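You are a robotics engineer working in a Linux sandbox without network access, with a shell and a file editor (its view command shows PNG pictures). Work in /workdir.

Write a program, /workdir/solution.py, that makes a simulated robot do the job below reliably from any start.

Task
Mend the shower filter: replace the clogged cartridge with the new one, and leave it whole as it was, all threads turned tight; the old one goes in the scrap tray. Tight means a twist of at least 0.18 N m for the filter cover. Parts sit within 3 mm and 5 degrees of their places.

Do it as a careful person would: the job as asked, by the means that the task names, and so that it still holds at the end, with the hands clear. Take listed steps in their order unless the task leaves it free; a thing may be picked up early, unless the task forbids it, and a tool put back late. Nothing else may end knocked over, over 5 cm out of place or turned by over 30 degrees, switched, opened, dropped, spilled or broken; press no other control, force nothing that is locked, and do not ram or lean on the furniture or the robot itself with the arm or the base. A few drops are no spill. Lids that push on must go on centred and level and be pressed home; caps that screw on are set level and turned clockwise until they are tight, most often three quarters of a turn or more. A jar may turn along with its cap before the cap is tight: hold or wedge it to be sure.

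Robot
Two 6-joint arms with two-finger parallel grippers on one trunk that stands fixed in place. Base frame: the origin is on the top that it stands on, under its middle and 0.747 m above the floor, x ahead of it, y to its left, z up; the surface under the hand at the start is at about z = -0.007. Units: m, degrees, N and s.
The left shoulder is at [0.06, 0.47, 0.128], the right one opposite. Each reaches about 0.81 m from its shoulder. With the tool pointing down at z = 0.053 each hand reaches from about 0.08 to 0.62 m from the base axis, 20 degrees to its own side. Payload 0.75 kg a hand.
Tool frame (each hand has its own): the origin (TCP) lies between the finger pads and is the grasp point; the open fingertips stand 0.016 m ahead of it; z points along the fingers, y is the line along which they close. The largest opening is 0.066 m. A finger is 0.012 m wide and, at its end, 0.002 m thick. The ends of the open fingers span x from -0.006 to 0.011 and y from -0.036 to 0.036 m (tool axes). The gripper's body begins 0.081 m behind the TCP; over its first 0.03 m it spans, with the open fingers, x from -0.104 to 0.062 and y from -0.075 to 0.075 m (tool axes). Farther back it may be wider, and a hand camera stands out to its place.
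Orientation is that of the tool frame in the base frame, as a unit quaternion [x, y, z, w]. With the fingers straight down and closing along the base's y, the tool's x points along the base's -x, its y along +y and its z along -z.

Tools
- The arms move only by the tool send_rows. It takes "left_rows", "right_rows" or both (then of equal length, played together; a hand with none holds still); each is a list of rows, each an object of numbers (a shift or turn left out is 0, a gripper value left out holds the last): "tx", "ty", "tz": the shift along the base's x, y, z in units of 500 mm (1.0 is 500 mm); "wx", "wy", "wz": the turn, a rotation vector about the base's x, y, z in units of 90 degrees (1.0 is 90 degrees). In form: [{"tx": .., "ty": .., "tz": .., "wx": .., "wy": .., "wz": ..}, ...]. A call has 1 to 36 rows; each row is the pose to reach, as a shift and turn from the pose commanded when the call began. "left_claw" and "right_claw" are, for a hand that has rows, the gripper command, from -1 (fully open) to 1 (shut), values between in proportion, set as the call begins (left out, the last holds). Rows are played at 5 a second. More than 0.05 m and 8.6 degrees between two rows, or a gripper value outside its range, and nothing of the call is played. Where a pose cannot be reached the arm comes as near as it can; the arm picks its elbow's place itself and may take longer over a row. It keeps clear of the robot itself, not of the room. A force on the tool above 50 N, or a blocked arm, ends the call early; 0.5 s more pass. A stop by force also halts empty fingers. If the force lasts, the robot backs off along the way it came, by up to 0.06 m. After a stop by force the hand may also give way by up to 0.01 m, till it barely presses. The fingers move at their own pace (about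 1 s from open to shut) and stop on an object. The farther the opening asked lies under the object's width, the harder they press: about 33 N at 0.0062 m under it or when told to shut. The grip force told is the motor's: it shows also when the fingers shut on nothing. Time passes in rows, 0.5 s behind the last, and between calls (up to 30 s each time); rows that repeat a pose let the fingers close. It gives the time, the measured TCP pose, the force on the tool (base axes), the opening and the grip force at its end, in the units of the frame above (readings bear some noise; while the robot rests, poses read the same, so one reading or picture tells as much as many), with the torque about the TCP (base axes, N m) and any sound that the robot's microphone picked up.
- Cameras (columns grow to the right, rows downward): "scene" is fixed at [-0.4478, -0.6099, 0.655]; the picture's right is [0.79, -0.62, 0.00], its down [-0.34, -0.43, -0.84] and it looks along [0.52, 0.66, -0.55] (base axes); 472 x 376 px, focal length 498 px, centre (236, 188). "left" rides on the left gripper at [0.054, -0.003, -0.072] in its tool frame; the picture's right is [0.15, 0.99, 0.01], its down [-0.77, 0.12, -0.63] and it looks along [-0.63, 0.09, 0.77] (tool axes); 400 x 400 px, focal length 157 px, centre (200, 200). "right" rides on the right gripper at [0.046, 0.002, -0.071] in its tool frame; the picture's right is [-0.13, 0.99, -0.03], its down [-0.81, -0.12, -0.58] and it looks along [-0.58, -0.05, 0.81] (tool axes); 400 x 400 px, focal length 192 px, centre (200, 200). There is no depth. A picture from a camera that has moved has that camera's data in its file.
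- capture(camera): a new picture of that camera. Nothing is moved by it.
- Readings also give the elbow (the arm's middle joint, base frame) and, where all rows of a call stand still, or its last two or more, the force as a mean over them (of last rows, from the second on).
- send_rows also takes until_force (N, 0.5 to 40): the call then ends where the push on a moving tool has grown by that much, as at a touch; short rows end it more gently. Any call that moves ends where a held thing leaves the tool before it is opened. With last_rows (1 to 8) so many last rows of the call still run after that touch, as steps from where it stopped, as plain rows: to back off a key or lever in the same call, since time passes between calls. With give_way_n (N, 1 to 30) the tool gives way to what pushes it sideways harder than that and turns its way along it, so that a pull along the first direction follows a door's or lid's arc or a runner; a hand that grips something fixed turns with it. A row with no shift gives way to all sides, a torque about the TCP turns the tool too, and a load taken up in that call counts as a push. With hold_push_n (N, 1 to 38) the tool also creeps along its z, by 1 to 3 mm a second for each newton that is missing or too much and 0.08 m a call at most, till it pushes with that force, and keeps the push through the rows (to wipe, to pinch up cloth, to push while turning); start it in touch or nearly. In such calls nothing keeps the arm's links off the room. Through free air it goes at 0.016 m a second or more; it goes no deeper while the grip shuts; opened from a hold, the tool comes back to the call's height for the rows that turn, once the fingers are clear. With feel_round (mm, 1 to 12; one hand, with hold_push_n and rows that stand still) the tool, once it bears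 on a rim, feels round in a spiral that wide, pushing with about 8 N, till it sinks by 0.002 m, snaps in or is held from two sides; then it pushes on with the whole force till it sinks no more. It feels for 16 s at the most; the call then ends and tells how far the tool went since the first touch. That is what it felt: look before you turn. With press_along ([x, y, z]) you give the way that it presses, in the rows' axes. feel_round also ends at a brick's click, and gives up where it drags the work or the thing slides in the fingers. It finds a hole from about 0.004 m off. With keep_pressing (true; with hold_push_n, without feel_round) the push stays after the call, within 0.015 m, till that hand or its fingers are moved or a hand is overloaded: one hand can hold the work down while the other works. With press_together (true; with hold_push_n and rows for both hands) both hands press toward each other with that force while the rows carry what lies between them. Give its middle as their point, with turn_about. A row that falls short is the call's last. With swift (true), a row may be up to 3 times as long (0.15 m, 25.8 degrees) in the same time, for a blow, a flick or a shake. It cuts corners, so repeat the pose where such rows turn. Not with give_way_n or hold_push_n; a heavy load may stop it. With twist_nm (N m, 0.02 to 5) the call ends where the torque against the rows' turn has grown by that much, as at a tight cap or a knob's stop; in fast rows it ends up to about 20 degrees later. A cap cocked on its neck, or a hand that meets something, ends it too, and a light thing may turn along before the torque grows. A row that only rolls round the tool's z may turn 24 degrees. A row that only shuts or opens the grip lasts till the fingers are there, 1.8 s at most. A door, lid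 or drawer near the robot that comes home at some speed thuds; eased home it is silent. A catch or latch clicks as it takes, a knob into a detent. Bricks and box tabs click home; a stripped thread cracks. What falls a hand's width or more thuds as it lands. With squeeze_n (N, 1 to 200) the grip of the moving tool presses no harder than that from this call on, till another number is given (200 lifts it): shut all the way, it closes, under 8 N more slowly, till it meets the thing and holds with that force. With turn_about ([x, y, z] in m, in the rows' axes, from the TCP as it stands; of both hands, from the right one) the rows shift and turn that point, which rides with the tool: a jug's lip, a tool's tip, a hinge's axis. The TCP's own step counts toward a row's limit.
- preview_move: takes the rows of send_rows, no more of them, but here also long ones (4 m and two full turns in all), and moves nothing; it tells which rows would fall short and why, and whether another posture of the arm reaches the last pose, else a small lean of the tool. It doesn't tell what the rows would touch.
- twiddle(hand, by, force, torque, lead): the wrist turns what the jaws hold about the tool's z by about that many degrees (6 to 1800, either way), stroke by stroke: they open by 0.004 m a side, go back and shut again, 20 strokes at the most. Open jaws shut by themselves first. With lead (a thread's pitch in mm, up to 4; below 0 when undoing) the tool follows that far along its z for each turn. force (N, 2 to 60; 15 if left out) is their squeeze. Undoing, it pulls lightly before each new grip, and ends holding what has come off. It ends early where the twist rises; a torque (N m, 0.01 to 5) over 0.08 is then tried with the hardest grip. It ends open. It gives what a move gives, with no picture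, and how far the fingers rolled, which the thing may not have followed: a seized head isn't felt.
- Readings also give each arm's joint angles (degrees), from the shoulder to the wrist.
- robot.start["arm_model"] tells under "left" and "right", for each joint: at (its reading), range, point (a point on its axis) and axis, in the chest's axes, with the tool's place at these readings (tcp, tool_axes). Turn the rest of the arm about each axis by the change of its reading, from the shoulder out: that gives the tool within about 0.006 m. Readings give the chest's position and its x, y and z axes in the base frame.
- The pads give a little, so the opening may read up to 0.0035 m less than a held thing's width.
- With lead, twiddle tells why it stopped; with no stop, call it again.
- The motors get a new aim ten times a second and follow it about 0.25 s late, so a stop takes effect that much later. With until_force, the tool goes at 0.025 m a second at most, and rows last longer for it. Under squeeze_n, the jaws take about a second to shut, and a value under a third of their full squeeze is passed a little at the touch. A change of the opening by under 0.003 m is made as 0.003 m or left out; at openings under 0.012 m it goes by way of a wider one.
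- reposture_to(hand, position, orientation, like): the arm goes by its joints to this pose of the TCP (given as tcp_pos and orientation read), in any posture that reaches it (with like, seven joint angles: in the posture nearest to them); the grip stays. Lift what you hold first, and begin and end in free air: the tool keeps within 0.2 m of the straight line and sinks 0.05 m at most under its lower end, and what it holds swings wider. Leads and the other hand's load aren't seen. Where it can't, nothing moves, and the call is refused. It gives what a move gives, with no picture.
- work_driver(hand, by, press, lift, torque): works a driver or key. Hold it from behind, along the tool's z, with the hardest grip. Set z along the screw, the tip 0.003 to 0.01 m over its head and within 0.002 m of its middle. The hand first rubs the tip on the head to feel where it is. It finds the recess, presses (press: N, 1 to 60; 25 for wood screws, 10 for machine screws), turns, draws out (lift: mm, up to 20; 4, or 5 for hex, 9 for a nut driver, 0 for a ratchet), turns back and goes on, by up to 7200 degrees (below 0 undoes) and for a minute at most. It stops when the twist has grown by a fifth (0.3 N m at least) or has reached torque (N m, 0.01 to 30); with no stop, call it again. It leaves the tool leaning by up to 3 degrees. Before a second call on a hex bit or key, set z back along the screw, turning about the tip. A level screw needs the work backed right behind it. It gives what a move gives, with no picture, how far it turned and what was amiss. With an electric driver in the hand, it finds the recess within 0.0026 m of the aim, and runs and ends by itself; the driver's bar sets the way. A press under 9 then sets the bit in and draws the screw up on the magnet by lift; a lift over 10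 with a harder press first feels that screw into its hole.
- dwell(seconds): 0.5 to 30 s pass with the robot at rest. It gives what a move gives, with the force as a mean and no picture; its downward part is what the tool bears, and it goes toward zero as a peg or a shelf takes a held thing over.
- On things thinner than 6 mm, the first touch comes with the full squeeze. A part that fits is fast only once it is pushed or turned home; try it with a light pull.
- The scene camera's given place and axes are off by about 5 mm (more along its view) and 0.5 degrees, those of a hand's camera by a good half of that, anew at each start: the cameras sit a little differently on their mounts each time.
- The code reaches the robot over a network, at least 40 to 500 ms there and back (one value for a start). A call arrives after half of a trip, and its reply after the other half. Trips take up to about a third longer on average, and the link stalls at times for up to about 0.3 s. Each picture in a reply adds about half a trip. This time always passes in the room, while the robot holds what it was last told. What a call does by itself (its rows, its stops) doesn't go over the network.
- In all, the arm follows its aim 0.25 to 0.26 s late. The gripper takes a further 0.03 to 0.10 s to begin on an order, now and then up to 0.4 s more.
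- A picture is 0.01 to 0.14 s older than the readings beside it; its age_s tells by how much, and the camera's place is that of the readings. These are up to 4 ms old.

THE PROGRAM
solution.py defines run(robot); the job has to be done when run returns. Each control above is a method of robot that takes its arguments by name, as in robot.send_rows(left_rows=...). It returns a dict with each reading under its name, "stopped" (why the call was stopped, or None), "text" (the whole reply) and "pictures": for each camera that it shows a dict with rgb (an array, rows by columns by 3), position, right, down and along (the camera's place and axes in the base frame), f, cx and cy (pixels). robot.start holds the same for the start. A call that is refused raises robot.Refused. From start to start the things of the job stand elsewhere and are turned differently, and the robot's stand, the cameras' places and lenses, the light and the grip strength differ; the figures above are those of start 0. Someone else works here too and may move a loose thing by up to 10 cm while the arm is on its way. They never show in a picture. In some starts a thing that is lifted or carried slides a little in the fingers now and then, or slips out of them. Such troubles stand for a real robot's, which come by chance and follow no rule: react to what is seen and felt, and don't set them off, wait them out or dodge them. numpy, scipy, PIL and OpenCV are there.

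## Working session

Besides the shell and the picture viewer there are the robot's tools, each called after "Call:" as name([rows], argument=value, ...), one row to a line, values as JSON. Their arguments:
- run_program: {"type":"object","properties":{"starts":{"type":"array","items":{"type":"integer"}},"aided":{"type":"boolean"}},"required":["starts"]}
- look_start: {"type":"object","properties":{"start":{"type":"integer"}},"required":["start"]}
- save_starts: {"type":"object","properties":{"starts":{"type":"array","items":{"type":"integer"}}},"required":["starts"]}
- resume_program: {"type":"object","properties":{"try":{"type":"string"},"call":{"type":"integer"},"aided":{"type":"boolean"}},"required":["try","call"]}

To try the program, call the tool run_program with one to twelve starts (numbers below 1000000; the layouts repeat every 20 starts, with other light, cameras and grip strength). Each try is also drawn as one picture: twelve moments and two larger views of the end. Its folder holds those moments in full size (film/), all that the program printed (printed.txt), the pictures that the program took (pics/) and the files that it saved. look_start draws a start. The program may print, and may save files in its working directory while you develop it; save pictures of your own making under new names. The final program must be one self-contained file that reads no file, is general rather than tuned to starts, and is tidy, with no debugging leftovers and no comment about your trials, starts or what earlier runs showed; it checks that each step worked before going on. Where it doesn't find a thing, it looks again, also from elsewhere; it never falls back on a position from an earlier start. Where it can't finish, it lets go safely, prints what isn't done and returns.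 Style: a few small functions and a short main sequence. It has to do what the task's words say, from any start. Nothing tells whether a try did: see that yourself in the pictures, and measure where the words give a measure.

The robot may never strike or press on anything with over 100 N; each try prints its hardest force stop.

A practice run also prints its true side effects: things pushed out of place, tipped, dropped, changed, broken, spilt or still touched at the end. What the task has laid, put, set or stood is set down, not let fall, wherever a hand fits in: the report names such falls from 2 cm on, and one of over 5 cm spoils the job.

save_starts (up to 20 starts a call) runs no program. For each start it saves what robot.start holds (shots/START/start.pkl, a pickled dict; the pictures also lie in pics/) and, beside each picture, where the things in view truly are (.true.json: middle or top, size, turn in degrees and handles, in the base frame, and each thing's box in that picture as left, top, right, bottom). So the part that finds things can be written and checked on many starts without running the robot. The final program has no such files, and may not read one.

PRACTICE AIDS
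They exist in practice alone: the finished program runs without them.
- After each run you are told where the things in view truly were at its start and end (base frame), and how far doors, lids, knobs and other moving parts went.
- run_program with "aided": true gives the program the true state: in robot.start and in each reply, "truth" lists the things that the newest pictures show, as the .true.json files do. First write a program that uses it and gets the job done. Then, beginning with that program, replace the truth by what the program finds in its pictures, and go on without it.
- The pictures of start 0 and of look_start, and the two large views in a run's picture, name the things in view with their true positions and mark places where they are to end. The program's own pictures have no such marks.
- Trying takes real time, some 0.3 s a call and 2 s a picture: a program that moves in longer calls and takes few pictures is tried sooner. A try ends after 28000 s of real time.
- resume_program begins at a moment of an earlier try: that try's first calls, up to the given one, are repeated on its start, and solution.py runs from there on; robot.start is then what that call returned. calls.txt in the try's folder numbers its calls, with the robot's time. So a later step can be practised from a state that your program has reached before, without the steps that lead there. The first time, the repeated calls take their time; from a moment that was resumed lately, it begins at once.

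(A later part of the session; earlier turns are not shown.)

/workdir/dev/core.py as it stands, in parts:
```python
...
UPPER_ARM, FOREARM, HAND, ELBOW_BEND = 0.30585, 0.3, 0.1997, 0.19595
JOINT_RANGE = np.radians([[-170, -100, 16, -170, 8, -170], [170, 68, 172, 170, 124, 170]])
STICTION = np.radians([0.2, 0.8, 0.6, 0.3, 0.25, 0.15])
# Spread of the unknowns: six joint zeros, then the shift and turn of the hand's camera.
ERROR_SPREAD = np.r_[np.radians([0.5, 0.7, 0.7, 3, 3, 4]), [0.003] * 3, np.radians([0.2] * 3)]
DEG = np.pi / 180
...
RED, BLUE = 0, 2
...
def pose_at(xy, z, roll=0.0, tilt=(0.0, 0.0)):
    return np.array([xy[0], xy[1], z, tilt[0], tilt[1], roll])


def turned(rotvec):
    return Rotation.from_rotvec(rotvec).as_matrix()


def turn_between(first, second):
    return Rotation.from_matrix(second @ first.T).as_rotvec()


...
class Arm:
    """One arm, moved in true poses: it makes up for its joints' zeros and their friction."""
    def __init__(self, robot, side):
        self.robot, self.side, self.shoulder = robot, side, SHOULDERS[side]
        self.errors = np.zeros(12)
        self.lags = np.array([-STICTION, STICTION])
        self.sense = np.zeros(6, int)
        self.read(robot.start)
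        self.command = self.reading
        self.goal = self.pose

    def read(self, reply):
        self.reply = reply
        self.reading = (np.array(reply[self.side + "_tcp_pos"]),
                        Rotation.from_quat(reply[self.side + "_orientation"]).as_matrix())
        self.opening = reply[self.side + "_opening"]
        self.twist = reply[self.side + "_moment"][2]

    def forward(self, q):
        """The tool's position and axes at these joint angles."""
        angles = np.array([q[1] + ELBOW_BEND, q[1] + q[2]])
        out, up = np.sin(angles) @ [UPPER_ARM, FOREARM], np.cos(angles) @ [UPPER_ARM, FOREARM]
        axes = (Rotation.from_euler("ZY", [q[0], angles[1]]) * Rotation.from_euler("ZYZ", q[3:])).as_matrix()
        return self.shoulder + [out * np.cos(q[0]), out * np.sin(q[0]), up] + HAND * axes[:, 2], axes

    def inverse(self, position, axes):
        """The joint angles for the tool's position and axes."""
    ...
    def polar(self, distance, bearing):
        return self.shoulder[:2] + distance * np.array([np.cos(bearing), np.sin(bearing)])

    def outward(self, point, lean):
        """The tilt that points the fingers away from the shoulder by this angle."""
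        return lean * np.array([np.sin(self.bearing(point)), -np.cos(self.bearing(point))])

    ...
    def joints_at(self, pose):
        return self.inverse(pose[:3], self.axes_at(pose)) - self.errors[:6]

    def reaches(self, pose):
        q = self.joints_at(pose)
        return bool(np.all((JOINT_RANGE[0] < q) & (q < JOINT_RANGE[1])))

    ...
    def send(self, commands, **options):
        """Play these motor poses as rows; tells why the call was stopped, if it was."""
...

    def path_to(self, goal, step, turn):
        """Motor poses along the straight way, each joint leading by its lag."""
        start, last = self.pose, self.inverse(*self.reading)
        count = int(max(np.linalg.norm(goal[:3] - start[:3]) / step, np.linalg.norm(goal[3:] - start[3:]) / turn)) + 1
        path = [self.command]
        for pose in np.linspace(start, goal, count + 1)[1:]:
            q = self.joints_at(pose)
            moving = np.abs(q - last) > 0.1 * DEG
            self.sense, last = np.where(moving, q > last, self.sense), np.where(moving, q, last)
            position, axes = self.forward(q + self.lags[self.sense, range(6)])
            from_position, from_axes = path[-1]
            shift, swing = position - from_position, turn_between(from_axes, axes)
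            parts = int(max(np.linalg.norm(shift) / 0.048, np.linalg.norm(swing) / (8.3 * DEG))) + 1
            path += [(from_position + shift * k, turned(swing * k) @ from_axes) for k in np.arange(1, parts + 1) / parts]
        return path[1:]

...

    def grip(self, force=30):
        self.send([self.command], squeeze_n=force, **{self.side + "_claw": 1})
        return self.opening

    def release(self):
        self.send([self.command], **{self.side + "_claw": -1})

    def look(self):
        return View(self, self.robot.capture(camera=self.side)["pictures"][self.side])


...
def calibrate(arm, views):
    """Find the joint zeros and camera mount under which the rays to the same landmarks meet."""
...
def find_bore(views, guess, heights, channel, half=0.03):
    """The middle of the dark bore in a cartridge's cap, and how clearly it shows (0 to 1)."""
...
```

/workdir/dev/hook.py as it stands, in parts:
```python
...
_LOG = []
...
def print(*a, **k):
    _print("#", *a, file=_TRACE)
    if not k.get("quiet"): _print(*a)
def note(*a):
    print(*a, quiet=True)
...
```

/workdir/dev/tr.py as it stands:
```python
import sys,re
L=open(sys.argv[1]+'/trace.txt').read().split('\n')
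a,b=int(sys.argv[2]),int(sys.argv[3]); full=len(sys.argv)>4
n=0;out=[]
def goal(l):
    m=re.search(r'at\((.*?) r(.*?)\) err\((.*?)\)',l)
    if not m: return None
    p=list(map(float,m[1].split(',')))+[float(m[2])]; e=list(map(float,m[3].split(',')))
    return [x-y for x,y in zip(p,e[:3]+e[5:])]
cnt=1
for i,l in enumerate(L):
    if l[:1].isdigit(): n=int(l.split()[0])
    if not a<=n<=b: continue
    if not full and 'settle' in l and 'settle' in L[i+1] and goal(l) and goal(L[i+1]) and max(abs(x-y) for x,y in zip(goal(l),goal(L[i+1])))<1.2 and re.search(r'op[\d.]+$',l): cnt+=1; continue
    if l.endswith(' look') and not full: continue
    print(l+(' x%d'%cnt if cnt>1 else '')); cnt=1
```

```bash
cd /workdir && python3 - <<'E'
s=open('dev/core.py').read()
s=s.replace('''STICTION = np.radians([0.2, 0.8, 0.6, 0.3, 0.25, 0.15])
''','''# How far each joint trails its command when it turns back or on, and what a metre of reach adds.
LAGS = np.radians([[-0.15, 0.25, -0.8, -0.18, -0.22, -0.2], [0.15, 0.25, -0.05, 0.18, 0.22, 0.2]])
LAGS_PER_REACH = np.radians([[0, -4.5, 0, 0, 0, 0], [0, -1.1, 0, 0, 0, 0]])
STIFFNESS = np.array([265, 227, 37])
''')
a=s.index('        self.lags = np.array([-STICTION'); b=s.index('    def read(self')
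s=s[:a]+'''        self.trims, self.sense = np.zeros((2, 6)), np.zeros(6, int)
        self.read(robot.start)
        self.command = self.reading
        self.goal = self.pose

'''+s[b:]
a=s.index('    def path_to('); b=s.index('    def grip(')
s=s[:a]+'''    def motor_pose(self, q, push, slack):
        """The command that brings the joints to q and bears down there with this force."""
        levers = np.cumsum([HAND * np.sin(q[1] + q[2] + q[4]), FOREARM * np.sin(q[1] + q[2]),
                            UPPER_ARM * np.sin(q[1] + ELBOW_BEND)])[::-1]
        lags = LAGS + LAGS_PER_REACH * (levers[0] - 0.8 * levers[2]) + self.trims
        lead = lags.mean(axis=0) if slack else lags[self.sense, range(6)]
        lead[[1, 2, 4]] += push * levers / STIFFNESS
        return self.forward(np.clip(q + lead, *JOINT_RANGE))

    def path_to(self, goal, step, turn, push, slack):
        """Motor poses along the straight way."""
        start, last = self.pose, self.inverse(*self.reading)
        count = int(max(np.linalg.norm(goal[:3] - start[:3]) / step, np.linalg.norm(goal[3:] - start[3:]) / turn)) + 1
        path = [self.command]
        for pose in np.linspace(start, goal, count + 1)[1:]:
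            q = self.joints_at(pose)
            moving = np.abs(q - last) > 0.13 * DEG
            self.sense, last = np.where(moving, q > last, self.sense), np.where(moving, q, last)
            position, axes = self.motor_pose(q, push, slack)
            from_position, from_axes = path[-1]
            shift, swing = position - from_position, turn_between(from_axes, axes)
            parts = int(max(np.linalg.norm(shift) / 0.048, np.linalg.norm(swing) / (8.3 * DEG))) + 1
            path += [(from_position + shift * k, turned(swing * k) @ from_axes) for k in np.arange(1, parts + 1) / parts]
        return path[1:]

    def move(self, goal, step=0.025, turn=7 * DEG, push=0, slack=False, **options):
        """Go straight to a pose; tells why the arm stopped short, if it did."""
        self.goal = np.array(goal, float)
        path = self.path_to(self.goal, step, turn, push, slack)
        for first in range(0, len(path), 20):
            if self.send(path[first:first + 20], **options):
                return self.reply["stopped"]
        return None

    def settle(self, goal, step=0.025, tries=6):
        """Go to a pose through free air, learning the joints' lag until the tool is there."""
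        for _ in range(tries):
            if self.move(goal, step):
                return
            short = self.joints_at(self.goal) - self.inverse(*self.reading)
            self.trims[self.sense, range(6)] += 0.4 * np.clip(short, -0.5 * DEG, 0.5 * DEG)
            miss = self.pose - self.goal
            if np.linalg.norm(miss[:3] * [1, 1, 0.5]) < 0.001 and np.linalg.norm(miss[3:5]) < 0.5 * DEG:
                return

    def anchor(self):
        """Give the motors an absolute aim, from which later rows count."""
        position, axes = self.command
        self.read(self.robot.reposture_to(hand=self.side, position=position.tolist(),
                                          orientation=Rotation.from_matrix(axes).as_quat().tolist(),
                                          like=self.reply[self.side + "_joint angles"]))

    def above(self, z):
        """The present goal at another height."""
        return np.r_[self.goal[:2], z, self.goal[3:]]

    def creep(self, z, force):
        """Edge up or down to a height with no more than this force; tells whether the tool got there."""
        way, push = np.sign(self.pose[2] - z), 0
        while way * (self.pose[2] - z) > 0.001:
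            before = self.pose[2]
            if self.move(self.above(before - way * 0.003), push=way * push):
                return False
            gone = way * (before - self.pose[2])
            if gone < 0.001 and push >= force:
                return False
            push = min(push + 4, force) if gone < 0.002 else max(push - 4, 0) if gone > 0.005 else push
        return True

    def ease(self):
        """Take the strain off what the tool holds or touches."""
        self.move(self.above(self.pose[2]), slack=True)

'''+s[b:]
open('dev/core.py','w').write(s)
E
cat > dev/aid2.py <<'E'


def thing(r, *names):
    return [t for t in r["truth"] if t["name"] in names][0]

def tour(arm, stops):
    views = []
    for distance, bearing, z, roll, lean in stops:
        xy = arm.polar(distance, bearing * DEG)
        arm.settle(pose_at(xy, z, roll * DEG, arm.outward(xy, lean * DEG)), step=0.03, tries=1)
        views.append(arm.look())
    return views

def last(name):
    for e in _LOG[::-1]:
        for t in (e[8] if e[0] == "look" else e[4].get("truth")) or []:
            if t["name"] == name: return np.array(t["centre"])

def run(robot):
    right, left = Arm(robot, "right"), Arm(robot, "left")
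    for arm in (left, right):
        arm.move(pose_at(arm.polar(0.25, arm.bearing(arm.pose)), 0.32, arm.pose[5]))
        arm.anchor()
    lv = tour(left, [(0.22, -35, 0.32, 0, 0), (0.36, -60, 0.32, -40, 0), (0.42, -75, 0.33, 0, 25), (0.36, -85, 0.32, -80, 0), (0.25, -90, 0.22, -45, 0), (0.3, -88, 0.2, 0, 25), (0.2, -70, 0.32, 30, 0)])
    note("left", calibrate(left, lv), left.errors[:6] / DEG, left.errors[6:9] * 1000)
    rv = tour(right, [(0.2, 30, 0.32, 0, 0), (0.19, 60, 0.32, 0, 0), (0.18, 95, 0.32, 0, 0), (0.3, 90, 0.32, 80, 0), (0.38, 70, 0.32, 45, 0), (0.38, 50, 0.33, -40, 0)])
    note("right", calibrate(right, rv), right.errors[:6] / DEG, right.errors[6:9] * 1000)
    P, N, T = last("filter cover")[:2], last("new cartridge")[:2], last("scrap tray")[:2]
    d, b = right.distance(P), right.bearing(P) / DEG
    cv = tour(right, [(d, b, 0.22, 0, 15), (d - 0.08, b, 0.2, 0, 0), (d, b, 0.2, 45, 0), (d, b, 0.19, 130, 0), (d, b, 0.19, 90, 0)])
    note("right", calibrate(right, rv + cv), right.errors[:6] / DEG, right.errors[6:9] * 1000)
    H, sc = find_bore(cv, P, np.arange(0.11, 0.165, 0.001), RED)
    note("bore", H * 1000, sc, P * 1000)
    def mine(p):
        return right.polar(right.distance(p) * right.distance(H) / right.distance(P), right.bearing(p) + right.bearing(H) - right.bearing(P))
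    z = H[2] - 0.016
    right.settle(pose_at(H, H[2] + 0.03, 140 * DEG))
    right.settle(right.above(z), step=0.01, tries=2)
    for k in range(5):
        w = right.grip(); right.look()
        for i, roll in enumerate((0, -140)):
            right.move(pose_at(H, right.pose[2] + 0.0012, roll * DEG), push=-2)
        if right.creep(right.pose[2] + 0.012, 8): break
        right.ease()
        right.release()
        z = right.pose[2]
        right.move(pose_at(H, z, 140 * DEG), slack=True)
    right.move(right.above(z + 0.11), step=0.01); right.look()
    cands = [right.polar(r, a * DEG) for r in (0.22, 0.26, 0.3) for a in range(60, 105, 5)]
    Q = max(cands, key=lambda q: min(np.linalg.norm(q - P) - 0.04, np.linalg.norm(q - N), np.linalg.norm(q) - 0.05))
    right.move(pose_at(Q, z + 0.11)); right.look()
    right.settle(right.above(z - 0.045)); right.look()
    right.creep(z - 0.08, 4); zq = right.pose[2]
    right.ease()
    right.release()
    right.move(right.above(zq + 0.06), step=0.01); right.look()
    right.move(right.above(0.2)); right.look()
    # the old one
    lean = next(l for l in np.arange(0, 70, 5) * DEG if left.reaches(pose_at(left.polar(left.distance(H) + 0.03, left.bearing(H)), H[2] + 0.06, 0, left.outward(H, l))))
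    tilt = left.outward(H, lean); views = []
    for back, roll in ((0.1, 0), (0.04, -35), (0.03, 0)):
        left.settle(pose_at(left.polar(left.distance(H) - back, left.bearing(H)), H[2] + 0.02 + back, roll * DEG, tilt), tries=1)
        views.append(left.look())
    note("left", calibrate(left, lv + views), left.errors[:6] / DEG, left.errors[6:9] * 1000)
    G, sc = find_bore(views, H, H[2] + np.arange(-0.02, 0.02, 0.001), RED, 0.04)
    note("left bore", G * 1000, sc, lean / DEG)
    left.settle(pose_at(G, G[2] + 0.03, 0, tilt)); left.look()
    left.settle(left.above(G[2] - 0.02), step=0.01)
    left.grip(); left.look()
    s = thing(left.reply, "clogged cartridge")["size"][2] / 0.1
    table = H[2] - 0.14 * s
    note("pull", left.creep(G[2] + 0.01, 28)); left.look()
    left.move(left.above(G[2] + 0.04), step=0.01); left.look()
    T = last("scrap tray")[:2]
    left.move(pose_at(T, 0.18, 0, left.outward(T, lean))); left.look()
    left.settle(left.above(G[2] - 0.02 - 0.04 * s + 0.018)); left.look()
    left.creep(0.04, 4); left.ease(); left.release()
    left.move(left.above(0.2), step=0.015); left.look()
    left.move(pose_at(left.polar(0.2, -70 * DEG), 0.3)); left.look()
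    # the new one
    tour(right, [(0.2, 40, 0.27, 0, 0), (0.18, 85, 0.27, 0, 0)])
    N = mine(last("new cartridge")); views = []
    for h, roll in ((0.2, 0), (0.16, 60), (0.14, 0)):
        right.settle(pose_at(N, h, roll * DEG), tries=1); views.append(right.look())
    if np.linalg.norm(N - mine(last("new cartridge"))) > 0.005:
        N = mine(last("new cartridge")); views = []; right.move(right.above(0.2)); print("new moved")
        for h, roll in ((0.2, 0), (0.16, 60), (0.14, 0)):
            right.settle(pose_at(N, h, roll * DEG), tries=1); views.append(right.look())
    B, sc = find_bore(views, N, table + 0.1 * s + np.arange(-0.01, 0.01, 0.001), BLUE)
    note("new", B * 1000, sc, table + 0.1 * s)
    right.settle(pose_at(B, B[2] + 0.025)); right.look()
    right.settle(right.above(B[2] - 0.02), step=0.01)
    right.grip(); right.look()
    right.move(right.above(H[2] + 0.03), step=0.015); right.look()
    right.settle(pose_at(H, H[2] + 0.03, 90 * DEG)); right.look()
    right.settle(right.above(H[2] - 0.02 + 0.028), step=0.01)
    note("seat", right.creep(H[2] - 0.03, 36), right.pose[2], H[2] - 0.02); right.look()
    right.ease()
    right.release()
    right.move(right.above(H[2] + 0.04), step=0.01)
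    note("seated", *find_bore(tour(right, [(d - 0.08, b, 0.2, 0, 0), (d, b, 0.2, 45, 0), (d, b, 0.19, 130, 0)]), H, H[2] + np.arange(-0.01, 0.03, 0.0005), BLUE)[0] * 1000)
    # the cover
    tour(right, [(0.2, 50, 0.25, 0, 0), (0.18, 95, 0.25, 0, 0)])
    for k in range(2):
        Q = mine(last("filter cover"))
        right.move(pose_at(Q, H[2] + 0.05)); right.look()
        right.settle(pose_at(Q, zq + 0.07, 60 * DEG), tries=1); right.look()
        right.settle(pose_at(Q, zq + 0.05)); right.look()
        if np.linalg.norm(Q - mine(last("filter cover"))) < 0.003: break
        print("cover moved"); right.move(right.above(H[2] + 0.05))
    right.settle(right.above(zq), step=0.01, tries=2)
    right.grip(); right.look()
    right.move(right.above(z + 0.11), step=0.015); right.look()
    right.settle(pose_at(H, z + 0.1, -140 * DEG)); right.look()
    right.settle(right.above(z + 0.015), step=0.01); right.look()
    right.creep(z - 0.02, 4); right.look()
    note("cover on", right.pose[2], z)
    for k in range(5):
        for roll in np.arange(-70, 141, 70):
            if right.move(pose_at(H, right.pose[2] - 0.0006, roll * DEG), turn=4 * DEG, push=2, twist_nm=0.2): break
        if right.reply["stopped"]: break
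        right.ease()
        right.release()
        right.move(pose_at(H, right.pose[2], -140 * DEG), slack=True)
        right.grip()
    for k in range(14):
        right.move(pose_at(H, right.pose[2], right.pose[5] + (1 + 0.5 * k) * DEG), slack=True)
    right.move(right.pose, slack=True)
    right.release()
    right.move(pose_at(H, 0.2, right.pose[5]), step=0.01); right.look()
E
cat dev/core.py dev/aid2.py dev/hook.py > solution.py
```

```text
(no output)
```

Call:
run_program(starts=[9,1,2], aided=true)

```text
start 9: the program ran to its end; ended at 531 s after 304 calls; force stops 1, the hardest at 50 N; side effects: none; picture: runs/011_start9/film.png
truly, at the start (base frame, m): new cartridge middle [0.158, -0.275, 0.048], turned -62.0 degrees; filter cover middle [0.175, -0.02, 0.099], turned -91.0 degrees; clogged cartridge middle [0.175, -0.02, 0.09], turned -91.0 degrees; scrap top [0.25, 0.261, 0.0], turned -84.0 degrees; leaflet middle [0.415, -0.118, 0.127], turned -93.0 degrees; scrap tray middle [0.25, 0.261, 0.012], turned -84.0 degrees; cross handle middle [0.37, -0.429, 0.004], turned 56.0 degrees
truly, at the end (base frame, m): new cartridge middle [0.174, -0.02, 0.09], turned -141.0 degrees; filter cover middle [0.175, -0.02, 0.103], turned -163.0 degrees; clogged cartridge middle [0.237, 0.271, 0.052], turned -65.0 degrees; scrap top [0.252, 0.258, 0.0], turned -84.0 degrees; leaflet middle [0.415, -0.118, 0.127], turned -93.0 degrees; scrap tray middle [0.252, 0.258, 0.012], turned -84.0 degrees

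start 1: the program ran to its end; ended at 382 s after 251 calls; force stops 1, the hardest at 52 N; side effects: none; picture: runs/011_start1/film.png
truly, at the start (base frame, m): new cartridge middle [0.169, -0.316, 0.052], turned -59.0 degrees; filter cover middle [0.149, -0.089, 0.106], turned 10.0 degrees; clogged cartridge middle [0.149, -0.089, 0.096], turned -92.0 degrees; scrap top [0.227, 0.209, 0.002], turned -86.0 degrees; cross handle middle [0.29, -0.434, 0.008], turned -19.0 degrees; leaflet middle [0.432, -0.1, 0.136], turned -95.0 degrees; scrap tray middle [0.227, 0.209, 0.014], turned -86.0 degrees
truly, at the end (base frame, m): new cartridge middle [0.149, -0.09, 0.096], turned -129.0 degrees; filter cover middle [0.149, -0.089, 0.107], turned 120.0 degrees; clogged cartridge middle [0.233, 0.21, 0.056], turned -66.0 degrees; scrap top [0.227, 0.209, 0.002], turned -86.0 degrees; leaflet middle [0.432, -0.1, 0.136], turned -95.0 degrees; scrap tray middle [0.227, 0.209, 0.014], turned -86.0 degrees; cross handle middle [0.29, -0.434, 0.008], turned -19.0 degrees

start 2: the program ran to its end; ended at 343 s after 240 calls; force stops 0; side effects: none; picture: runs/011_start2/film.png
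truly, at the start (base frame, m): new cartridge middle [0.114, -0.236, 0.051], turned -32.0 degrees; filter cover middle [0.187, -0.073, 0.101], turned 29.0 degrees; clogged cartridge middle [0.187, -0.073, 0.092], turned -77.0 degrees; scrap top [0.167, 0.228, 0.004], turned -65.0 degrees; leaflet middle [0.486, -0.126, 0.124], turned -83.0 degrees; scrap tray middle [0.167, 0.228, 0.016], turned -65.0 degrees; cross handle middle [0.389, -0.41, 0.009], turned 47.0 degrees
truly, at the end (base frame, m): new cartridge middle [0.187, -0.073, 0.092], turned -126.0 degrees; filter cover middle [0.187, -0.073, 0.1], turned -156.0 degrees; clogged cartridge middle [0.151, 0.239, 0.055], turned -71.0 degrees; scrap tray middle [0.167, 0.228, 0.016], turned -65.0 degrees; leaflet middle [0.486, -0.126, 0.124], turned -83.0 degrees; cross handle middle [0.389, -0.41, 0.009], turned 47.0 degrees
```

```bash
cd /workdir; python3 dev/tr.py runs/011_start2 38 250 | sed 's/ err(/ e(/; s/^\([0-9]*\) [0-9]*s /\1 /' | cut -c1-165
```

```text
# right 0.5805254140491148 [ 0.  -0.3 -0.3 -2.5 -1.   0.3] [-5.3 -3.2  2.2]
# bore [196.5 -77.  145. ] 0.81499815 [187. -73.]
39 r settle at(196.0,-76.6,176.0 r140) e(-0.5,0.4,1.0,0.2,0.0,-0.1) F(4,13,2) Mz0.05 op65.9
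40 r settle at(196.4,-76.7,130.8 r140) e(-0.1,0.3,1.8,-0.2,0.1,0.2) F(-0,-0,4) Mz0.01 op65.9
41 r grip at(197.1,-76.7,129.9 r140) e(0.6,0.3,0.9,0.1,0.1,0.3) F(1,4,11) Mz0.10 op54.7
43 r  at(196.9,-77.0,130.7 r7) e(0.4,0.0,-0.4,-0.0,-0.0,7.0) F(-0,2,3) Mz-0.10 op54.7 cov(187,-73,102 y162 t0)
44 r  at(196.9,-77.0,130.7 r0) e(0.4,0.0,-0.4,-0.1,-0.0,0.4) F(0,2,3) Mz-0.08 op54.7 cov(187,-73,103 y169 t0)
45 r  at(197.0,-76.7,131.8 r-133) e(0.5,0.3,-0.1,-0.0,-0.1,7.1) F(3,12,-4) Mz-0.05 op54.7 cov(187,-73,104 y-57 t0)
46 r  at(197.0,-76.6,131.8 r-140) e(0.5,0.4,-0.1,0.0,-0.1,0.3) F(4,12,-4) Mz-0.08 op54.7 cov(187,-73,104 y-51 t0)
47 r creep at(196.9,-76.6,131.9 r-140) e(0.4,0.4,-2.9,0.0,-0.1,0.0) F(3,11,-11) Mz0.00 op54.7 cov(187,-73,104 y-50 t0)
48 r creep at(196.9,-76.6,131.9 r-140) e(0.4,0.4,-3.0,0.0,-0.1,0.0) F(-1,0,-23) Mz-0.06 op54.7
49 r creep at(196.8,-76.6,131.9 r-140) e(0.3,0.4,-3.0,0.0,-0.1,0.0) F(3,7,-23) Mz-0.02 op54.7
50 r ease at(197.0,-76.7,131.8 r-140) e(0.5,0.3,-0.1,0.0,-0.1,-0.0) F(3,9,3) Mz-0.02 op54.7
51 r release at(196.4,-76.5,131.8 r-140) e(-0.1,0.5,-0.1,0.1,0.0,0.1) F(2,6,-0) Mz0.00 op65.6
52 r  at(196.5,-76.4,131.8 r0) e(0.0,0.6,0.0,0.2,-0.1,-139.9) F(1,4,-1) Mz0.02 op65.6
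53 r  at(196.3,-76.3,131.4 r140) e(-0.2,0.7,-0.4,0.1,-0.0,-0.2) F(2,3,-0) Mz0.02 op65.6
54 r grip at(196.6,-76.6,131.4 r140) e(0.1,0.4,-0.4,0.1,-0.0,0.1) F(-0,-3,-0) Mz-0.08 op55.0 cov(187,-73,104 y-51 t0)
56 r  at(196.9,-76.9,132.7 r7) e(0.4,0.1,0.1,0.2,-0.0,6.9) F(-0,1,-7) Mz-0.06 op55.0 cov(187,-73,105 y82 t0)
57 r  at(196.9,-76.9,132.7 r0) e(0.4,0.1,0.1,0.2,-0.1,0.3) F(2,1,-5) Mz-0.06 op55.0 cov(187,-73,105 y88 t0)
58 r  at(197.0,-76.4,135.5 r-133) e(0.5,0.6,1.6,0.2,-0.1,7.0) F(-0,-0,-6) Mz-0.03 op55.0 cov(187,-74,108 y-139 t0)
59 r  at(196.6,-76.5,135.9 r-140) e(0.1,0.5,2.0,0.1,0.1,0.1) F(1,3,-5) Mz0.03 op55.0 cov(187,-74,108 y-132 t0)
60 r creep at(196.7,-76.9,136.8 r-140) e(0.2,0.1,-2.1,0.0,0.2,0.0) F(1,3,-6) Mz-0.01 op55.0 cov(187,-74,109 y-132 t0)
61 r creep at(197.9,-76.6,141.3 r-140) e(1.4,0.4,1.6,0.1,-0.1,-0.2) F(2,2,-8) Mz-0.02 op55.0 cov(188,-73,113 y-132 t0)
62 r creep at(196.7,-76.0,145.4 r-140) e(0.2,1.0,1.1,0.0,-0.2,0.2) F(1,3,-7) Mz-0.04 op55.0 cov(187,-73,118 y-132 t0)
63 r creep at(196.0,-76.4,149.5 r-140) e(-0.5,0.6,1.1,-0.1,-0.1,-0.1) F(2,3,-7) Mz-0.01 op55.0 cov(186,-73,122 y-131 t0)
64 r  at(196.1,-77.5,240.7 r-140) e(-0.4,-0.5,-1.0,-0.1,-0.1,-0.0) F(-4,-10,-7) Mz-0.01 op55.0 cov(187,-74,213 y-132 t0)
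66 r  at(16.4,-169.9,240.6 r-7) e(8.5,4.7,-1.2,-0.1,0.1,-6.6) F(-1,10,2) Mz0.03 op55.0 cov(9,-169,214 y122 t1)
67 r  at(8.3,-173.6,240.1 r-0) e(0.4,1.0,-1.7,-0.2,0.0,-0.2) F(-2,10,1) Mz0.02 op55.0 cov(0,-173,213 y118 t1)
69 r settle at(8.1,-174.4,87.8 r0) e(0.2,0.2,1.1,0.0,0.1,0.4) F(-0,-0,2) Mz0.03 op55.0 cov(-1,-173,61 y117 t1)
71 r creep at(7.5,-174.4,84.8 r0) e(-0.4,0.2,-0.0,0.0,0.1,0.2) F(0,0,2) Mz0.05 op55.0 cov(-1,-173,58 y117 t1)
72 r creep at(7.2,-174.9,81.4 r0) e(-0.7,-0.4,-0.4,0.0,0.1,0.2) F(-0,1,2) Mz-0.02 op55.0 cov(-2,-174,55 y117 t1)
73 r creep at(6.8,-175.0,78.6 r-0) e(-1.1,-0.4,0.2,0.1,0.2,-0.1) F(-1,-0,3) Mz-0.05 op55.0 cov(-2,-174,52 y118 t1)
74 r creep at(7.5,-175.0,76.0 r0) e(-0.4,-0.5,0.4,0.0,-0.2,0.4) F(-0,0,3) Mz-0.05 op55.0 cov(-2,-174,50 y117 t1)
75 r creep at(7.3,-175.0,73.9 r0) e(-0.6,-0.5,0.9,0.0,-0.2,0.4) F(-0,-1,6) Mz-0.07 op55.0 cov(-1,-174,47 y117 t1)
76 r creep at(7.9,-174.1,73.7 r0) e(0.0,0.4,2.7,0.3,-0.2,0.2) F(-1,1,12) Mz0.01 op55.0 cov(-1,-173,47 y117 t0)
77 r creep at(7.6,-173.3,73.5 r0) e(-0.3,1.2,2.8,0.4,-0.0,0.3) F(-1,-1,16) Mz0.03 op55.0 cov(-1,-172,47 y117 t0)
78 r ease at(7.6,-174.5,73.7 r0) e(-0.4,0.1,0.3,0.2,0.0,0.2) F(-1,-3,-1) Mz0.10 op55.0 cov(-1,-174,47 y117 t1)
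79 r release at(7.6,-174.5,73.7 r0) e(-0.4,0.1,0.3,0.2,0.0,0.2) F(-1,1,-1) Mz0.01 op65.9 cov(-1,-174,47 y117 t0)
80 r  at(7.4,-174.4,132.3 r0) e(-0.5,0.1,-1.1,0.2,0.1,0.1) F(-1,2,-5) Mz-0.01 op65.9
82 r  at(8.6,-174.0,198.4 r0) e(0.6,0.6,-1.6,0.0,0.1,0.1) F(-0,2,-5) Mz0.00 op65.9
84 l settle at(171.8,20.3,264.7 r-0) e(-0.5,0.2,-0.3,0.3,0.1,-0.4) F(-3,11,-6) Mz0.00 op65.9
86 l settle at(185.0,-39.3,205.0 r-35) e(-1.8,-1.1,0.0,-0.1,0.1,0.2) F(-3,13,-4) Mz-0.02 op65.9
88 l settle at(190.5,-48.2,194.6 r0) e(1.3,-0.3,-0.4,-0.1,0.0,0.2) F(-4,13,-4) Mz0.01 op65.9
# left 0.497196261682243 [-0.  -0.   0.2  2.2 -2.3  0.1] [-1.6 -1.   0.3]
# left bore [200. -69. 145.] 0.892909 20.0
93 l settle at(200.5,-69.0,174.2 r-0) e(0.5,0.0,-0.8,0.2,0.0,-0.0) F(5,-18,3) Mz-0.03 op65.9 x4
95 l settle at(200.1,-69.2,123.9 r-0) e(0.1,-0.2,-1.1,-0.2,-0.2,-0.2) F(0,-0,4) Mz-0.03 op65.9
96 l grip at(199.5,-69.0,122.8 r-0) e(-0.5,0.0,-2.2,-0.0,-0.2,-0.2) F(2,-4,5) Mz-0.01 op39.7 old(186,-73,92 y-77 t0)
98 l creep at(199.5,-69.0,122.9 r-0) e(-0.5,0.0,-2.9,0.2,-0.0,-0.0) F(-4,15,-5) Mz0.00 op39.7
99 l creep at(199.5,-69.0,122.9 r-0) e(-0.5,0.0,-3.0,0.2,-0.0,-0.0) F(3,-9,-11) Mz0.01 op39.7
100 l creep at(199.5,-69.2,123.5 r0) e(-0.5,-0.2,-2.3,0.2,0.2,0.2) F(0,1,-17) Mz0.05 op39.7
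101 l creep at(200.0,-69.7,125.5 r0) e(-0.0,-0.7,-1.1,0.1,-0.1,0.0) F(-0,1,-19) Mz-0.06 op39.7 old(187,-74,94 y-77 t0)
102 l creep at(201.6,-76.5,153.5 r-0) e(1.6,-7.5,25.0,-3.6,-1.0,-0.0) F(1,-3,-7) Mz-0.02 op40.0 old(188,-80,122 y-77 t4)
103 l creep at(201.2,-74.3,170.7 r-0) e(1.2,-5.3,14.2,-2.8,-0.9,-0.2) F(-2,10,-6) Mz0.02 op39.7 old(188,-77,139 y-77 t5)
# pull True
105 l  at(199.3,-67.8,182.9 r0) e(-0.7,1.2,-2.1,0.5,0.0,0.1) F(-3,16,-7) Mz-0.01 op39.7 old(185,-69,151 y-77 t9)
107 l  at(166.6,227.8,178.9 r0) e(-0.4,-0.2,-1.1,0.0,0.1,0.4) F(3,-8,0) Mz0.00 op39.7 old(156,226,148 y-68 t8)
108 l  look old(156,227,148 y-68 t8)
109 l settle at(166.4,229.1,100.7 r-0) e(-0.6,1.1,-1.5,0.2,0.1,-0.2) F(-0,-1,4) Mz0.02 op39.7 old(156,228,70 y-68 t8)
110 l settle at(166.6,228.0,99.8 r-0) e(-0.4,0.0,-2.4,0.2,0.1,-0.1) F(-4,6,-3) Mz-0.06 op39.7 old(156,227,69 y-68 t8)
111 l settle at(167.3,228.1,101.8 r0) e(0.3,0.1,-0.4,-0.2,-0.0,0.1) F(0,-2,-7) Mz0.04 op39.7 old(157,227,71 y-68 t8)
112 l  look old(157,226,71 y-68 t8)
113 l creep at(167.2,229.6,98.0 r0) e(0.2,1.6,-0.8,-0.1,-0.1,0.2) F(0,0,4) Mz-0.04 op39.7 old(157,228,67 y-68 t8)
114 l creep at(165.9,228.6,94.7 r-0) e(-1.1,0.6,-0.3,-0.2,0.0,-0.1) F(1,-0,3) Mz0.06 op39.7 old(156,227,64 y-68 t8)
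115 l creep at(166.2,228.5,91.3 r-0) e(-0.8,0.5,-0.4,-0.1,-0.0,-0.0) F(-0,-1,3) Mz0.04 op39.7 old(156,227,60 y-68 t8)
116 l creep at(165.9,228.0,87.9 r-0) e(-1.1,0.0,-0.4,-0.2,-0.1,-0.1) F(2,1,5) Mz0.01 op39.7 old(156,227,57 y-68 t8)
117 l creep at(166.8,226.9,87.9 r0) e(-0.2,-1.1,2.9,-0.7,-0.2,0.2) F(-2,-0,11) Mz-0.08 op39.7 old(157,225,57 y-68 t7)
118 l creep at(167.1,226.6,87.9 r-0) e(0.1,-1.4,3.1,-0.8,-0.4,-0.3) F(-0,1,15) Mz0.01 op39.7 tray(167,227,16 y-65 t0)
119 l ease at(166.7,227.7,88.0 r0) e(-0.3,-0.3,0.1,-0.3,-0.0,0.3) F(-1,1,-4) Mz-0.03 op39.7 old(156,226,57 y-68 t8) tray(167,228,16 y-65 t0)
120 l release at(167.4,228.0,87.8 r0) e(0.4,-0.0,-0.1,-0.2,-0.2,0.3) F(1,1,-2) Mz0.05 op65.6 old(151,239,55 y-71 t0)
121 l  at(167.3,228.3,200.5 r0) e(0.3,0.3,0.5,-0.0,-0.5,0.1) F(2,-1,-7) Mz-0.04 op65.6
123 l  at(129.4,282.5,300.3 r0) e(1.0,0.4,0.3,-0.4,-0.2,0.1) F(-1,5,-8) Mz0.06 op65.6
125 r tour/settle at(212.0,-341.1,270.1 r0) e(-1.2,0.4,0.1,0.1,0.1,0.0) F(-3,-2,-6) Mz-0.01 op65.9
127 r tour/settle at(75.5,-290.4,269.5 r0) e(-0.2,0.3,-0.5,0.1,-0.1,0.2) F(0,-5,-4) Mz0.00 op65.9
129 r settle at(120.4,-238.2,199.4 r-0) e(0.7,-0.3,-0.6,0.1,0.0,-0.3) F(-0,-0,4) Mz0.00 op65.9
131 r settle at(119.0,-237.7,159.8 r60) e(-0.6,0.1,-0.2,0.1,0.2,0.4) F(1,2,4) Mz0.03 op65.9
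133 r settle at(119.0,-237.5,139.6 r0) e(-0.6,0.3,-0.4,0.0,0.1,0.1) F(0,-1,4) Mz-0.02 op65.9
# new [ 122.1 -238.3  103.2] 0.95337963 0.10420000000000001
135 r settle at(121.9,-238.7,128.6 r-0) e(-0.3,-0.4,0.4,0.1,-0.0,-0.1) F(-1,0,4) Mz-0.06 op65.9
137 r settle at(122.8,-238.2,83.2 r0) e(0.7,0.2,0.0,-0.1,-0.1,0.0) F(-1,0,4) Mz-0.04 op65.9
138 r grip at(122.7,-238.7,81.9 r-0) e(0.6,-0.3,-1.3,-0.1,-0.0,-0.1) F(1,4,4) Mz0.04 op39.7 new(115,-236,51 y-31 t0)
140 r  at(122.5,-238.5,173.8 r0) e(0.3,-0.1,-1.2,-0.2,0.0,0.1) F(1,1,-7) Mz-0.02 op39.7 new(115,-236,143 y-32 t0)
142 r settle at(196.3,-77.5,173.5 r90) e(-0.2,-0.5,-1.5,0.0,-0.2,-0.1) F(-3,-9,-5) Mz0.05 op39.7 new(187,-74,142 y-125 t0)
144 r settle at(196.2,-77.8,151.6 r90) e(-0.3,-0.8,-1.4,0.0,-0.1,-0.1) F(0,-0,2) Mz0.06 op39.7 new(187,-74,120 y-125 t0)
145 r settle at(196.9,-76.5,151.0 r90) e(0.4,0.5,-2.0,-0.3,-0.1,-0.1) F(-3,-10,-5) Mz0.03 op39.7 new(187,-74,120 y-126 t1)
146 r settle at(196.7,-76.7,153.0 r90) e(0.2,0.3,-0.0,-0.3,0.1,0.2) F(2,5,-5) Mz0.03 op39.7 new(187,-74,121 y-126 t1)
147 r creep at(196.3,-76.8,150.6 r90) e(-0.2,0.2,0.6,-0.2,0.1,0.2) F(5,11,-1) Mz0.00 op39.7 new(187,-74,119 y-126 t0)
148 r creep at(196.5,-76.8,149.0 r90) e(-0.0,0.2,1.4,0.1,0.1,0.1) F(4,10,1) Mz-0.01 op39.7 new(187,-74,117 y-126 t0)
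149 r creep at(196.5,-77.3,145.4 r90) e(-0.0,-0.3,-0.6,0.1,0.1,0.1) F(4,10,0) Mz0.02 op39.7 new(187,-74,114 y-126 t0)
150 r creep at(196.4,-76.8,143.4 r90) e(-0.1,0.2,1.0,0.1,0.1,0.1) F(-1,-1,8) Mz-0.01 op39.7 new(187,-74,112 y-126 t0)
151 r creep at(196.4,-76.8,143.3 r90) e(-0.1,0.2,2.9,0.1,0.1,0.1) F(-0,1,13) Mz0.03 op39.7
152 r creep at(196.9,-76.4,141.2 r90) e(0.4,0.6,0.9,0.2,0.2,0.0) F(-0,1,14) Mz0.00 op39.7 new(187,-73,109 y-126 t0)
153 r creep at(196.9,-76.3,139.4 r90) e(0.4,0.7,1.2,-0.1,0.1,0.0) F(2,0,13) Mz0.04 op39.7 new(187,-73,108 y-126 t0)
154 r creep at(196.6,-76.7,134.7 r90) e(0.1,0.3,-1.7,-0.0,0.1,0.1) F(1,3,14) Mz0.03 op39.7 new(187,-73,103 y-126 t0)
155 r creep at(196.8,-77.0,131.1 r90) e(0.3,-0.0,-0.6,-0.0,0.1,0.1) F(2,3,15) Mz0.01 op39.7 new(187,-74,99 y-126 t0)
156 r creep at(196.9,-76.8,127.0 r90) e(0.4,0.2,-1.1,-0.0,0.1,0.0) F(1,3,15) Mz0.05 op39.7 new(187,-74,95 y-126 t0)
157 r creep at(196.8,-76.6,123.2 r90) e(0.3,0.4,-0.7,-0.0,0.1,0.2) F(2,3,17) Mz0.02 op39.7 new(187,-74,92 y-126 t0)
158 r creep at(196.8,-76.8,123.2 r90) e(0.3,0.2,2.9,0.2,0.1,0.1) F(0,2,23) Mz0.05 op39.7
159 r creep at(196.8,-76.9,123.2 r90) e(0.3,0.1,3.0,0.2,0.0,0.1) F(-1,1,28) Mz0.02 op39.7
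160 r creep at(196.8,-77.1,123.1 r90) e(0.3,-0.1,2.9,0.4,-0.0,0.1) F(0,-2,30) Mz0.05 op39.7
161 r creep at(196.8,-77.1,123.1 r90) e(0.3,-0.1,3.0,0.4,-0.0,0.1) F(-1,-3,34) Mz0.08 op39.7
162 r creep at(196.8,-77.1,123.1 r90) e(0.3,-0.1,3.0,0.4,-0.0,0.1) F(0,-2,38) Mz0.05 op39.7
163 r creep at(196.9,-77.1,123.0 r90) e(0.4,-0.1,2.9,0.4,-0.0,0.1) F(0,-4,44) Mz0.00 op39.7
164 r creep at(196.9,-77.1,123.0 r90) e(0.4,-0.1,3.0,0.4,-0.0,0.1) F(1,0,48) Mz0.07 op39.7
# seat False 0.12298676905977701 0.12500000000000003
166 r ease at(196.5,-76.9,123.2 r90) e(-0.0,0.1,0.2,0.3,0.1,0.2) F(-3,-7,-8) Mz-0.02 op39.7
167 r release at(196.6,-76.9,123.2 r90) e(0.1,0.1,0.2,0.3,0.1,0.2) F(1,1,0) Mz-0.01 op65.6
168 r  at(196.2,-76.6,185.0 r90) e(-0.3,0.4,0.0,0.2,0.0,0.2) F(1,3,-6) Mz-0.05 op65.6
169 r tour/settle at(163.4,-148.5,201.4 r0) e(0.8,0.7,1.4,0.4,0.0,0.3) F(3,9,0) Mz-0.05 op65.6
171 r tour/settle at(186.5,-72.2,199.8 r45) e(-0.5,0.8,-0.2,0.1,0.1,-0.1) F(-3,-9,-4) Mz0.02 op65.6
173 r tour/settle at(186.3,-71.9,189.2 r130) e(-0.7,1.1,-0.8,0.0,0.1,-0.1) F(-0,-2,1) Mz-0.02 op65.6
# seated 196.5 -77.5 145.50000000000003
175 r tour/settle at(188.5,-315.3,250.1 r0) e(-0.1,1.5,0.1,-0.0,-0.0,0.4) F(3,5,2) Mz-0.04 op65.6
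177 r tour/settle at(44.8,-291.4,250.0 r-0) e(0.5,-0.7,-0.0,-0.3,-0.0,-0.2) F(0,-4,-4) Mz0.00 op65.6
179 r  at(8.0,-173.8,195.3 r-0) e(1.6,-0.6,0.3,-0.4,-0.1,-0.1) F(2,-6,-2) Mz0.04 op65.6
181 r settle at(7.0,-173.0,144.5 r59) e(0.6,0.1,1.0,0.0,0.0,-0.6) F(-1,-0,3) Mz0.06 op65.6
183 r settle at(6.7,-172.7,124.1 r-0) e(0.3,0.4,0.6,-0.0,-0.1,-0.2) F(-0,1,5) Mz0.01 op65.6
185 r settle at(6.8,-173.4,74.2 r-0) e(0.4,-0.3,0.7,0.3,-0.1,-0.3) F(1,1,4) Mz0.02 op65.6
186 r grip at(6.5,-173.0,73.5 r-0) e(0.1,0.1,0.1,0.2,0.0,-0.3) F(0,-1,7) Mz0.08 op55.0 cov(-2,-174,47 y117 t0)
188 r  at(4.8,-173.6,239.5 r0) e(-1.6,-0.4,-2.3,-0.3,0.1,0.4) F(0,3,-7) Mz0.00 op55.0 cov(-2,-174,213 y116 t0)
189 r  look cov(-2,-174,214 y116 t0)
190 r settle at(189.1,-82.3,230.8 r-133) e(-7.4,-5.3,-1.0,-0.4,0.1,6.9) F(-3,-9,-6) Mz-0.03 op54.4 cov(181,-78,200 y-142 t1)
191 r settle at(198.4,-78.1,230.6 r-140) e(1.9,-1.1,-1.2,-0.3,0.1,0.3) F(-3,-10,-6) Mz-0.05 op54.4 cov(191,-74,199 y-137 t1)
192 r settle at(196.8,-76.7,230.7 r-140) e(0.3,0.3,-1.1,-0.2,0.1,-0.2) F(1,4,-5) Mz0.02 op54.4 cov(189,-72,200 y-136 t1)
194 r settle at(196.2,-76.8,146.5 r-140) e(-0.3,0.2,-0.3,-0.2,0.0,0.1) F(0,1,2) Mz0.03 op54.4 cov(188,-73,115 y-136 t1)
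196 r creep at(196.4,-76.4,144.2 r-140) e(-0.1,0.6,0.7,-0.1,-0.1,0.0) F(1,2,6) Mz0.05 op54.4 cov(188,-72,113 y-136 t1)
197 r creep at(197.6,-76.0,143.6 r-140) e(1.1,1.0,2.4,0.1,-0.1,-0.1) F(1,4,12) Mz0.06 op54.4 cov(189,-72,113 y-136 t0)
198 r creep at(198.6,-75.5,143.0 r-140) e(2.1,1.5,2.4,0.4,-0.4,-0.2) F(5,7,14) Mz0.09 op54.4 cov(190,-71,112 y-136 t1)
# cover on 0.14298000882055611 0.13178489437281388
200 r  at(197.2,-77.2,139.5 r-70) e(0.7,-0.2,-2.9,-0.4,-0.1,-0.3) F(0,-2,1) Mz0.06 op54.4 new(187,-73,92 y-126 t1) cov(188,-74,109 y154 t2)
201 r  at(197.2,-75.9,136.5 r-0) e(0.7,1.1,-2.4,0.0,-0.1,-0.3) F(4,14,-1) Mz0.08 op54.4 cov(187,-73,106 y84 t0)
202 r  at(197.4,-76.9,136.0 r70) e(0.9,0.1,0.1,0.4,-0.2,-0.1) F(5,14,4) Mz0.02 op54.4 cov(187,-73,105 y13 t0)
203 r  at(197.1,-77.3,135.2 r140) e(0.6,-0.3,-0.2,-0.2,-0.3,-0.3) F(-2,-9,0) Mz-0.02 op54.4 cov(187,-73,104 y-56 t0)
204 r ease at(197.0,-77.3,135.2 r140) e(0.5,-0.3,-0.0,-0.2,-0.3,-0.2) F(-0,-2,-1) Mz-0.02 op54.4
205 r release at(197.1,-76.9,135.2 r140) e(0.6,0.1,0.0,-0.0,-0.3,-0.2) F(3,6,-0) Mz0.03 op65.9
206 r  at(197.1,-76.8,135.2 r0) e(0.6,0.2,0.0,0.0,-0.4,140.1) F(1,5,-0) Mz0.00 op65.9
207 r  at(196.8,-76.9,135.2 r-140) e(0.3,0.1,-0.0,0.0,-0.1,0.4) F(2,4,-0) Mz-0.03 op65.9
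208 r grip at(196.8,-76.7,135.2 r-140) e(0.3,0.3,-0.0,0.0,-0.1,0.4) F(-0,1,-0) Mz-0.01 op55.4
209 r  at(196.7,-76.5,134.6 r-70) e(0.2,0.5,0.0,-0.1,-0.2,-0.2) F(-0,-1,1) Mz0.03 op55.4 cov(187,-73,104 y-126 t0)
210 r  at(196.7,-76.7,133.9 r-0) e(0.2,0.3,-0.1,-0.2,-0.1,-0.1) F(0,-1,14) Mz0.09 op55.4 cov(187,-73,103 y164 t0)
211 r  at(196.6,-76.6,133.4 r70) e(0.1,0.4,0.1,0.1,0.1,0.1) F(5,12,1) Mz0.02 op55.4 cov(187,-73,103 y94 t0)
212 r  at(196.6,-76.7,133.0 r140) e(0.1,0.3,0.2,0.3,-0.1,-0.5) F(4,11,-1) Mz0.09 op55.4 cov(187,-73,102 y25 t0)
213 r ease at(196.6,-76.7,133.0 r140) e(0.1,0.3,0.0,0.3,-0.1,-0.5) F(0,4,0) Mz0.03 op55.4
214 r release at(196.4,-77.4,133.0 r140) e(-0.1,-0.4,-0.0,0.1,-0.1,-0.2) F(-2,-4,-3) Mz-0.02 op65.9
215 r  at(196.5,-77.1,133.2 r0) e(0.0,-0.1,0.2,0.1,-0.1,140.3) F(0,2,-2) Mz-0.03 op65.9
216 r  at(196.2,-77.3,133.2 r-140) e(-0.3,-0.3,0.2,0.1,0.0,0.4) F(-1,-1,-2) Mz0.00 op65.9
217 r grip at(196.2,-76.9,133.2 r-140) e(-0.3,0.1,0.2,0.1,-0.1,0.1) F(-2,-3,0) Mz0.02 op54.7
218 r  at(196.4,-76.3,132.7 r-70) e(-0.1,0.7,0.1,-0.0,-0.2,-0.3) F(-1,-3,1) Mz0.06 op54.7 cov(187,-73,101 y-45 t0)
219 r  at(197.2,-76.0,131.9 r-1) e(0.7,1.0,-0.2,0.1,-0.1,-0.6) F(2,6,8) Mz0.04 op55.0 cov(187,-73,101 y-115 t0)
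220 r  at(197.4,-76.3,131.6 r41) e(0.9,0.7,0.3,0.1,-0.1,-29.0) F(-0,-0,2) Mz0.06 op55.0 cov(187,-73,100 y-156 t0) STOP stopped in row 13 (right hand): the torque gre
221 r  at(197.4,-76.2,131.6 r41) e(0.9,0.8,0.0,0.1,-0.1,-1.0) F(1,2,-8) Mz0.12 op55.0
222 r  at(197.4,-76.2,131.6 r41) e(0.9,0.8,0.0,0.1,-0.1,-1.5) F(2,1,-10) Mz0.20 op55.0
223 r  at(197.4,-76.2,131.6 r41) e(0.9,0.8,0.0,0.1,-0.1,-2.0) F(1,1,-10) Mz0.28 op55.0
224 r  at(197.4,-76.2,131.6 r41) e(0.9,0.8,0.0,0.1,-0.1,-2.5) F(2,2,-10) Mz0.36 op55.0
225 r  at(197.3,-76.2,131.6 r41) e(0.8,0.8,0.0,0.0,-0.1,-2.9) F(2,2,-11) Mz0.46 op55.0
226 r  at(197.3,-76.2,131.6 r41) e(0.8,0.8,0.0,0.0,-0.1,-3.5) F(2,1,-10) Mz0.54 op54.7
227 r  at(197.3,-76.3,131.6 r41) e(0.8,0.7,-0.0,0.0,-0.1,-4.0) F(2,2,-9) Mz0.61 op54.7
228 r  at(197.3,-76.3,131.6 r41) e(0.8,0.7,-0.0,0.0,-0.1,-4.4) F(2,2,-7) Mz0.69 op54.7
229 r  at(197.3,-76.3,131.6 r41) e(0.8,0.7,0.0,0.0,-0.1,-5.0) F(3,1,-7) Mz0.75 op54.7
230 r  at(197.3,-76.3,131.6 r41) e(0.8,0.7,0.0,0.1,-0.2,-5.5) F(3,1,-6) Mz0.83 op54.7
231 r  at(197.2,-76.3,131.6 r41) e(0.7,0.7,0.0,-0.0,-0.3,-5.8) F(4,4,-7) Mz0.93 op55.0
232 r  at(197.2,-76.3,131.6 r42) e(0.7,0.7,-0.0,-0.0,-0.3,-6.4) F(5,8,-5) Mz1.06 op55.0
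233 r  at(197.2,-76.3,131.6 r42) e(0.7,0.7,0.0,-0.0,-0.3,-7.0) F(5,8,-5) Mz1.07 op55.0
234 r  at(197.2,-76.3,131.6 r42) e(0.7,0.7,0.0,-0.0,-0.3,-7.5) F(6,9,-4) Mz1.17 op55.0
235 r  at(197.2,-76.3,131.6 r42) e(0.0,0.0,0.0,0.0,0.0,0.0) F(-0,1,-8) Mz0.08 op55.0
236 r release at(197.1,-75.6,132.4 r42) e(-0.1,0.7,0.8,0.2,0.2,0.0) F(0,3,-5) Mz0.02 op65.9
237 r  at(198.2,-77.0,207.2 r42) e(1.7,-0.0,7.2,1.1,-0.4,0.4) F(1,2,-5) Mz0.00 op65.9
```

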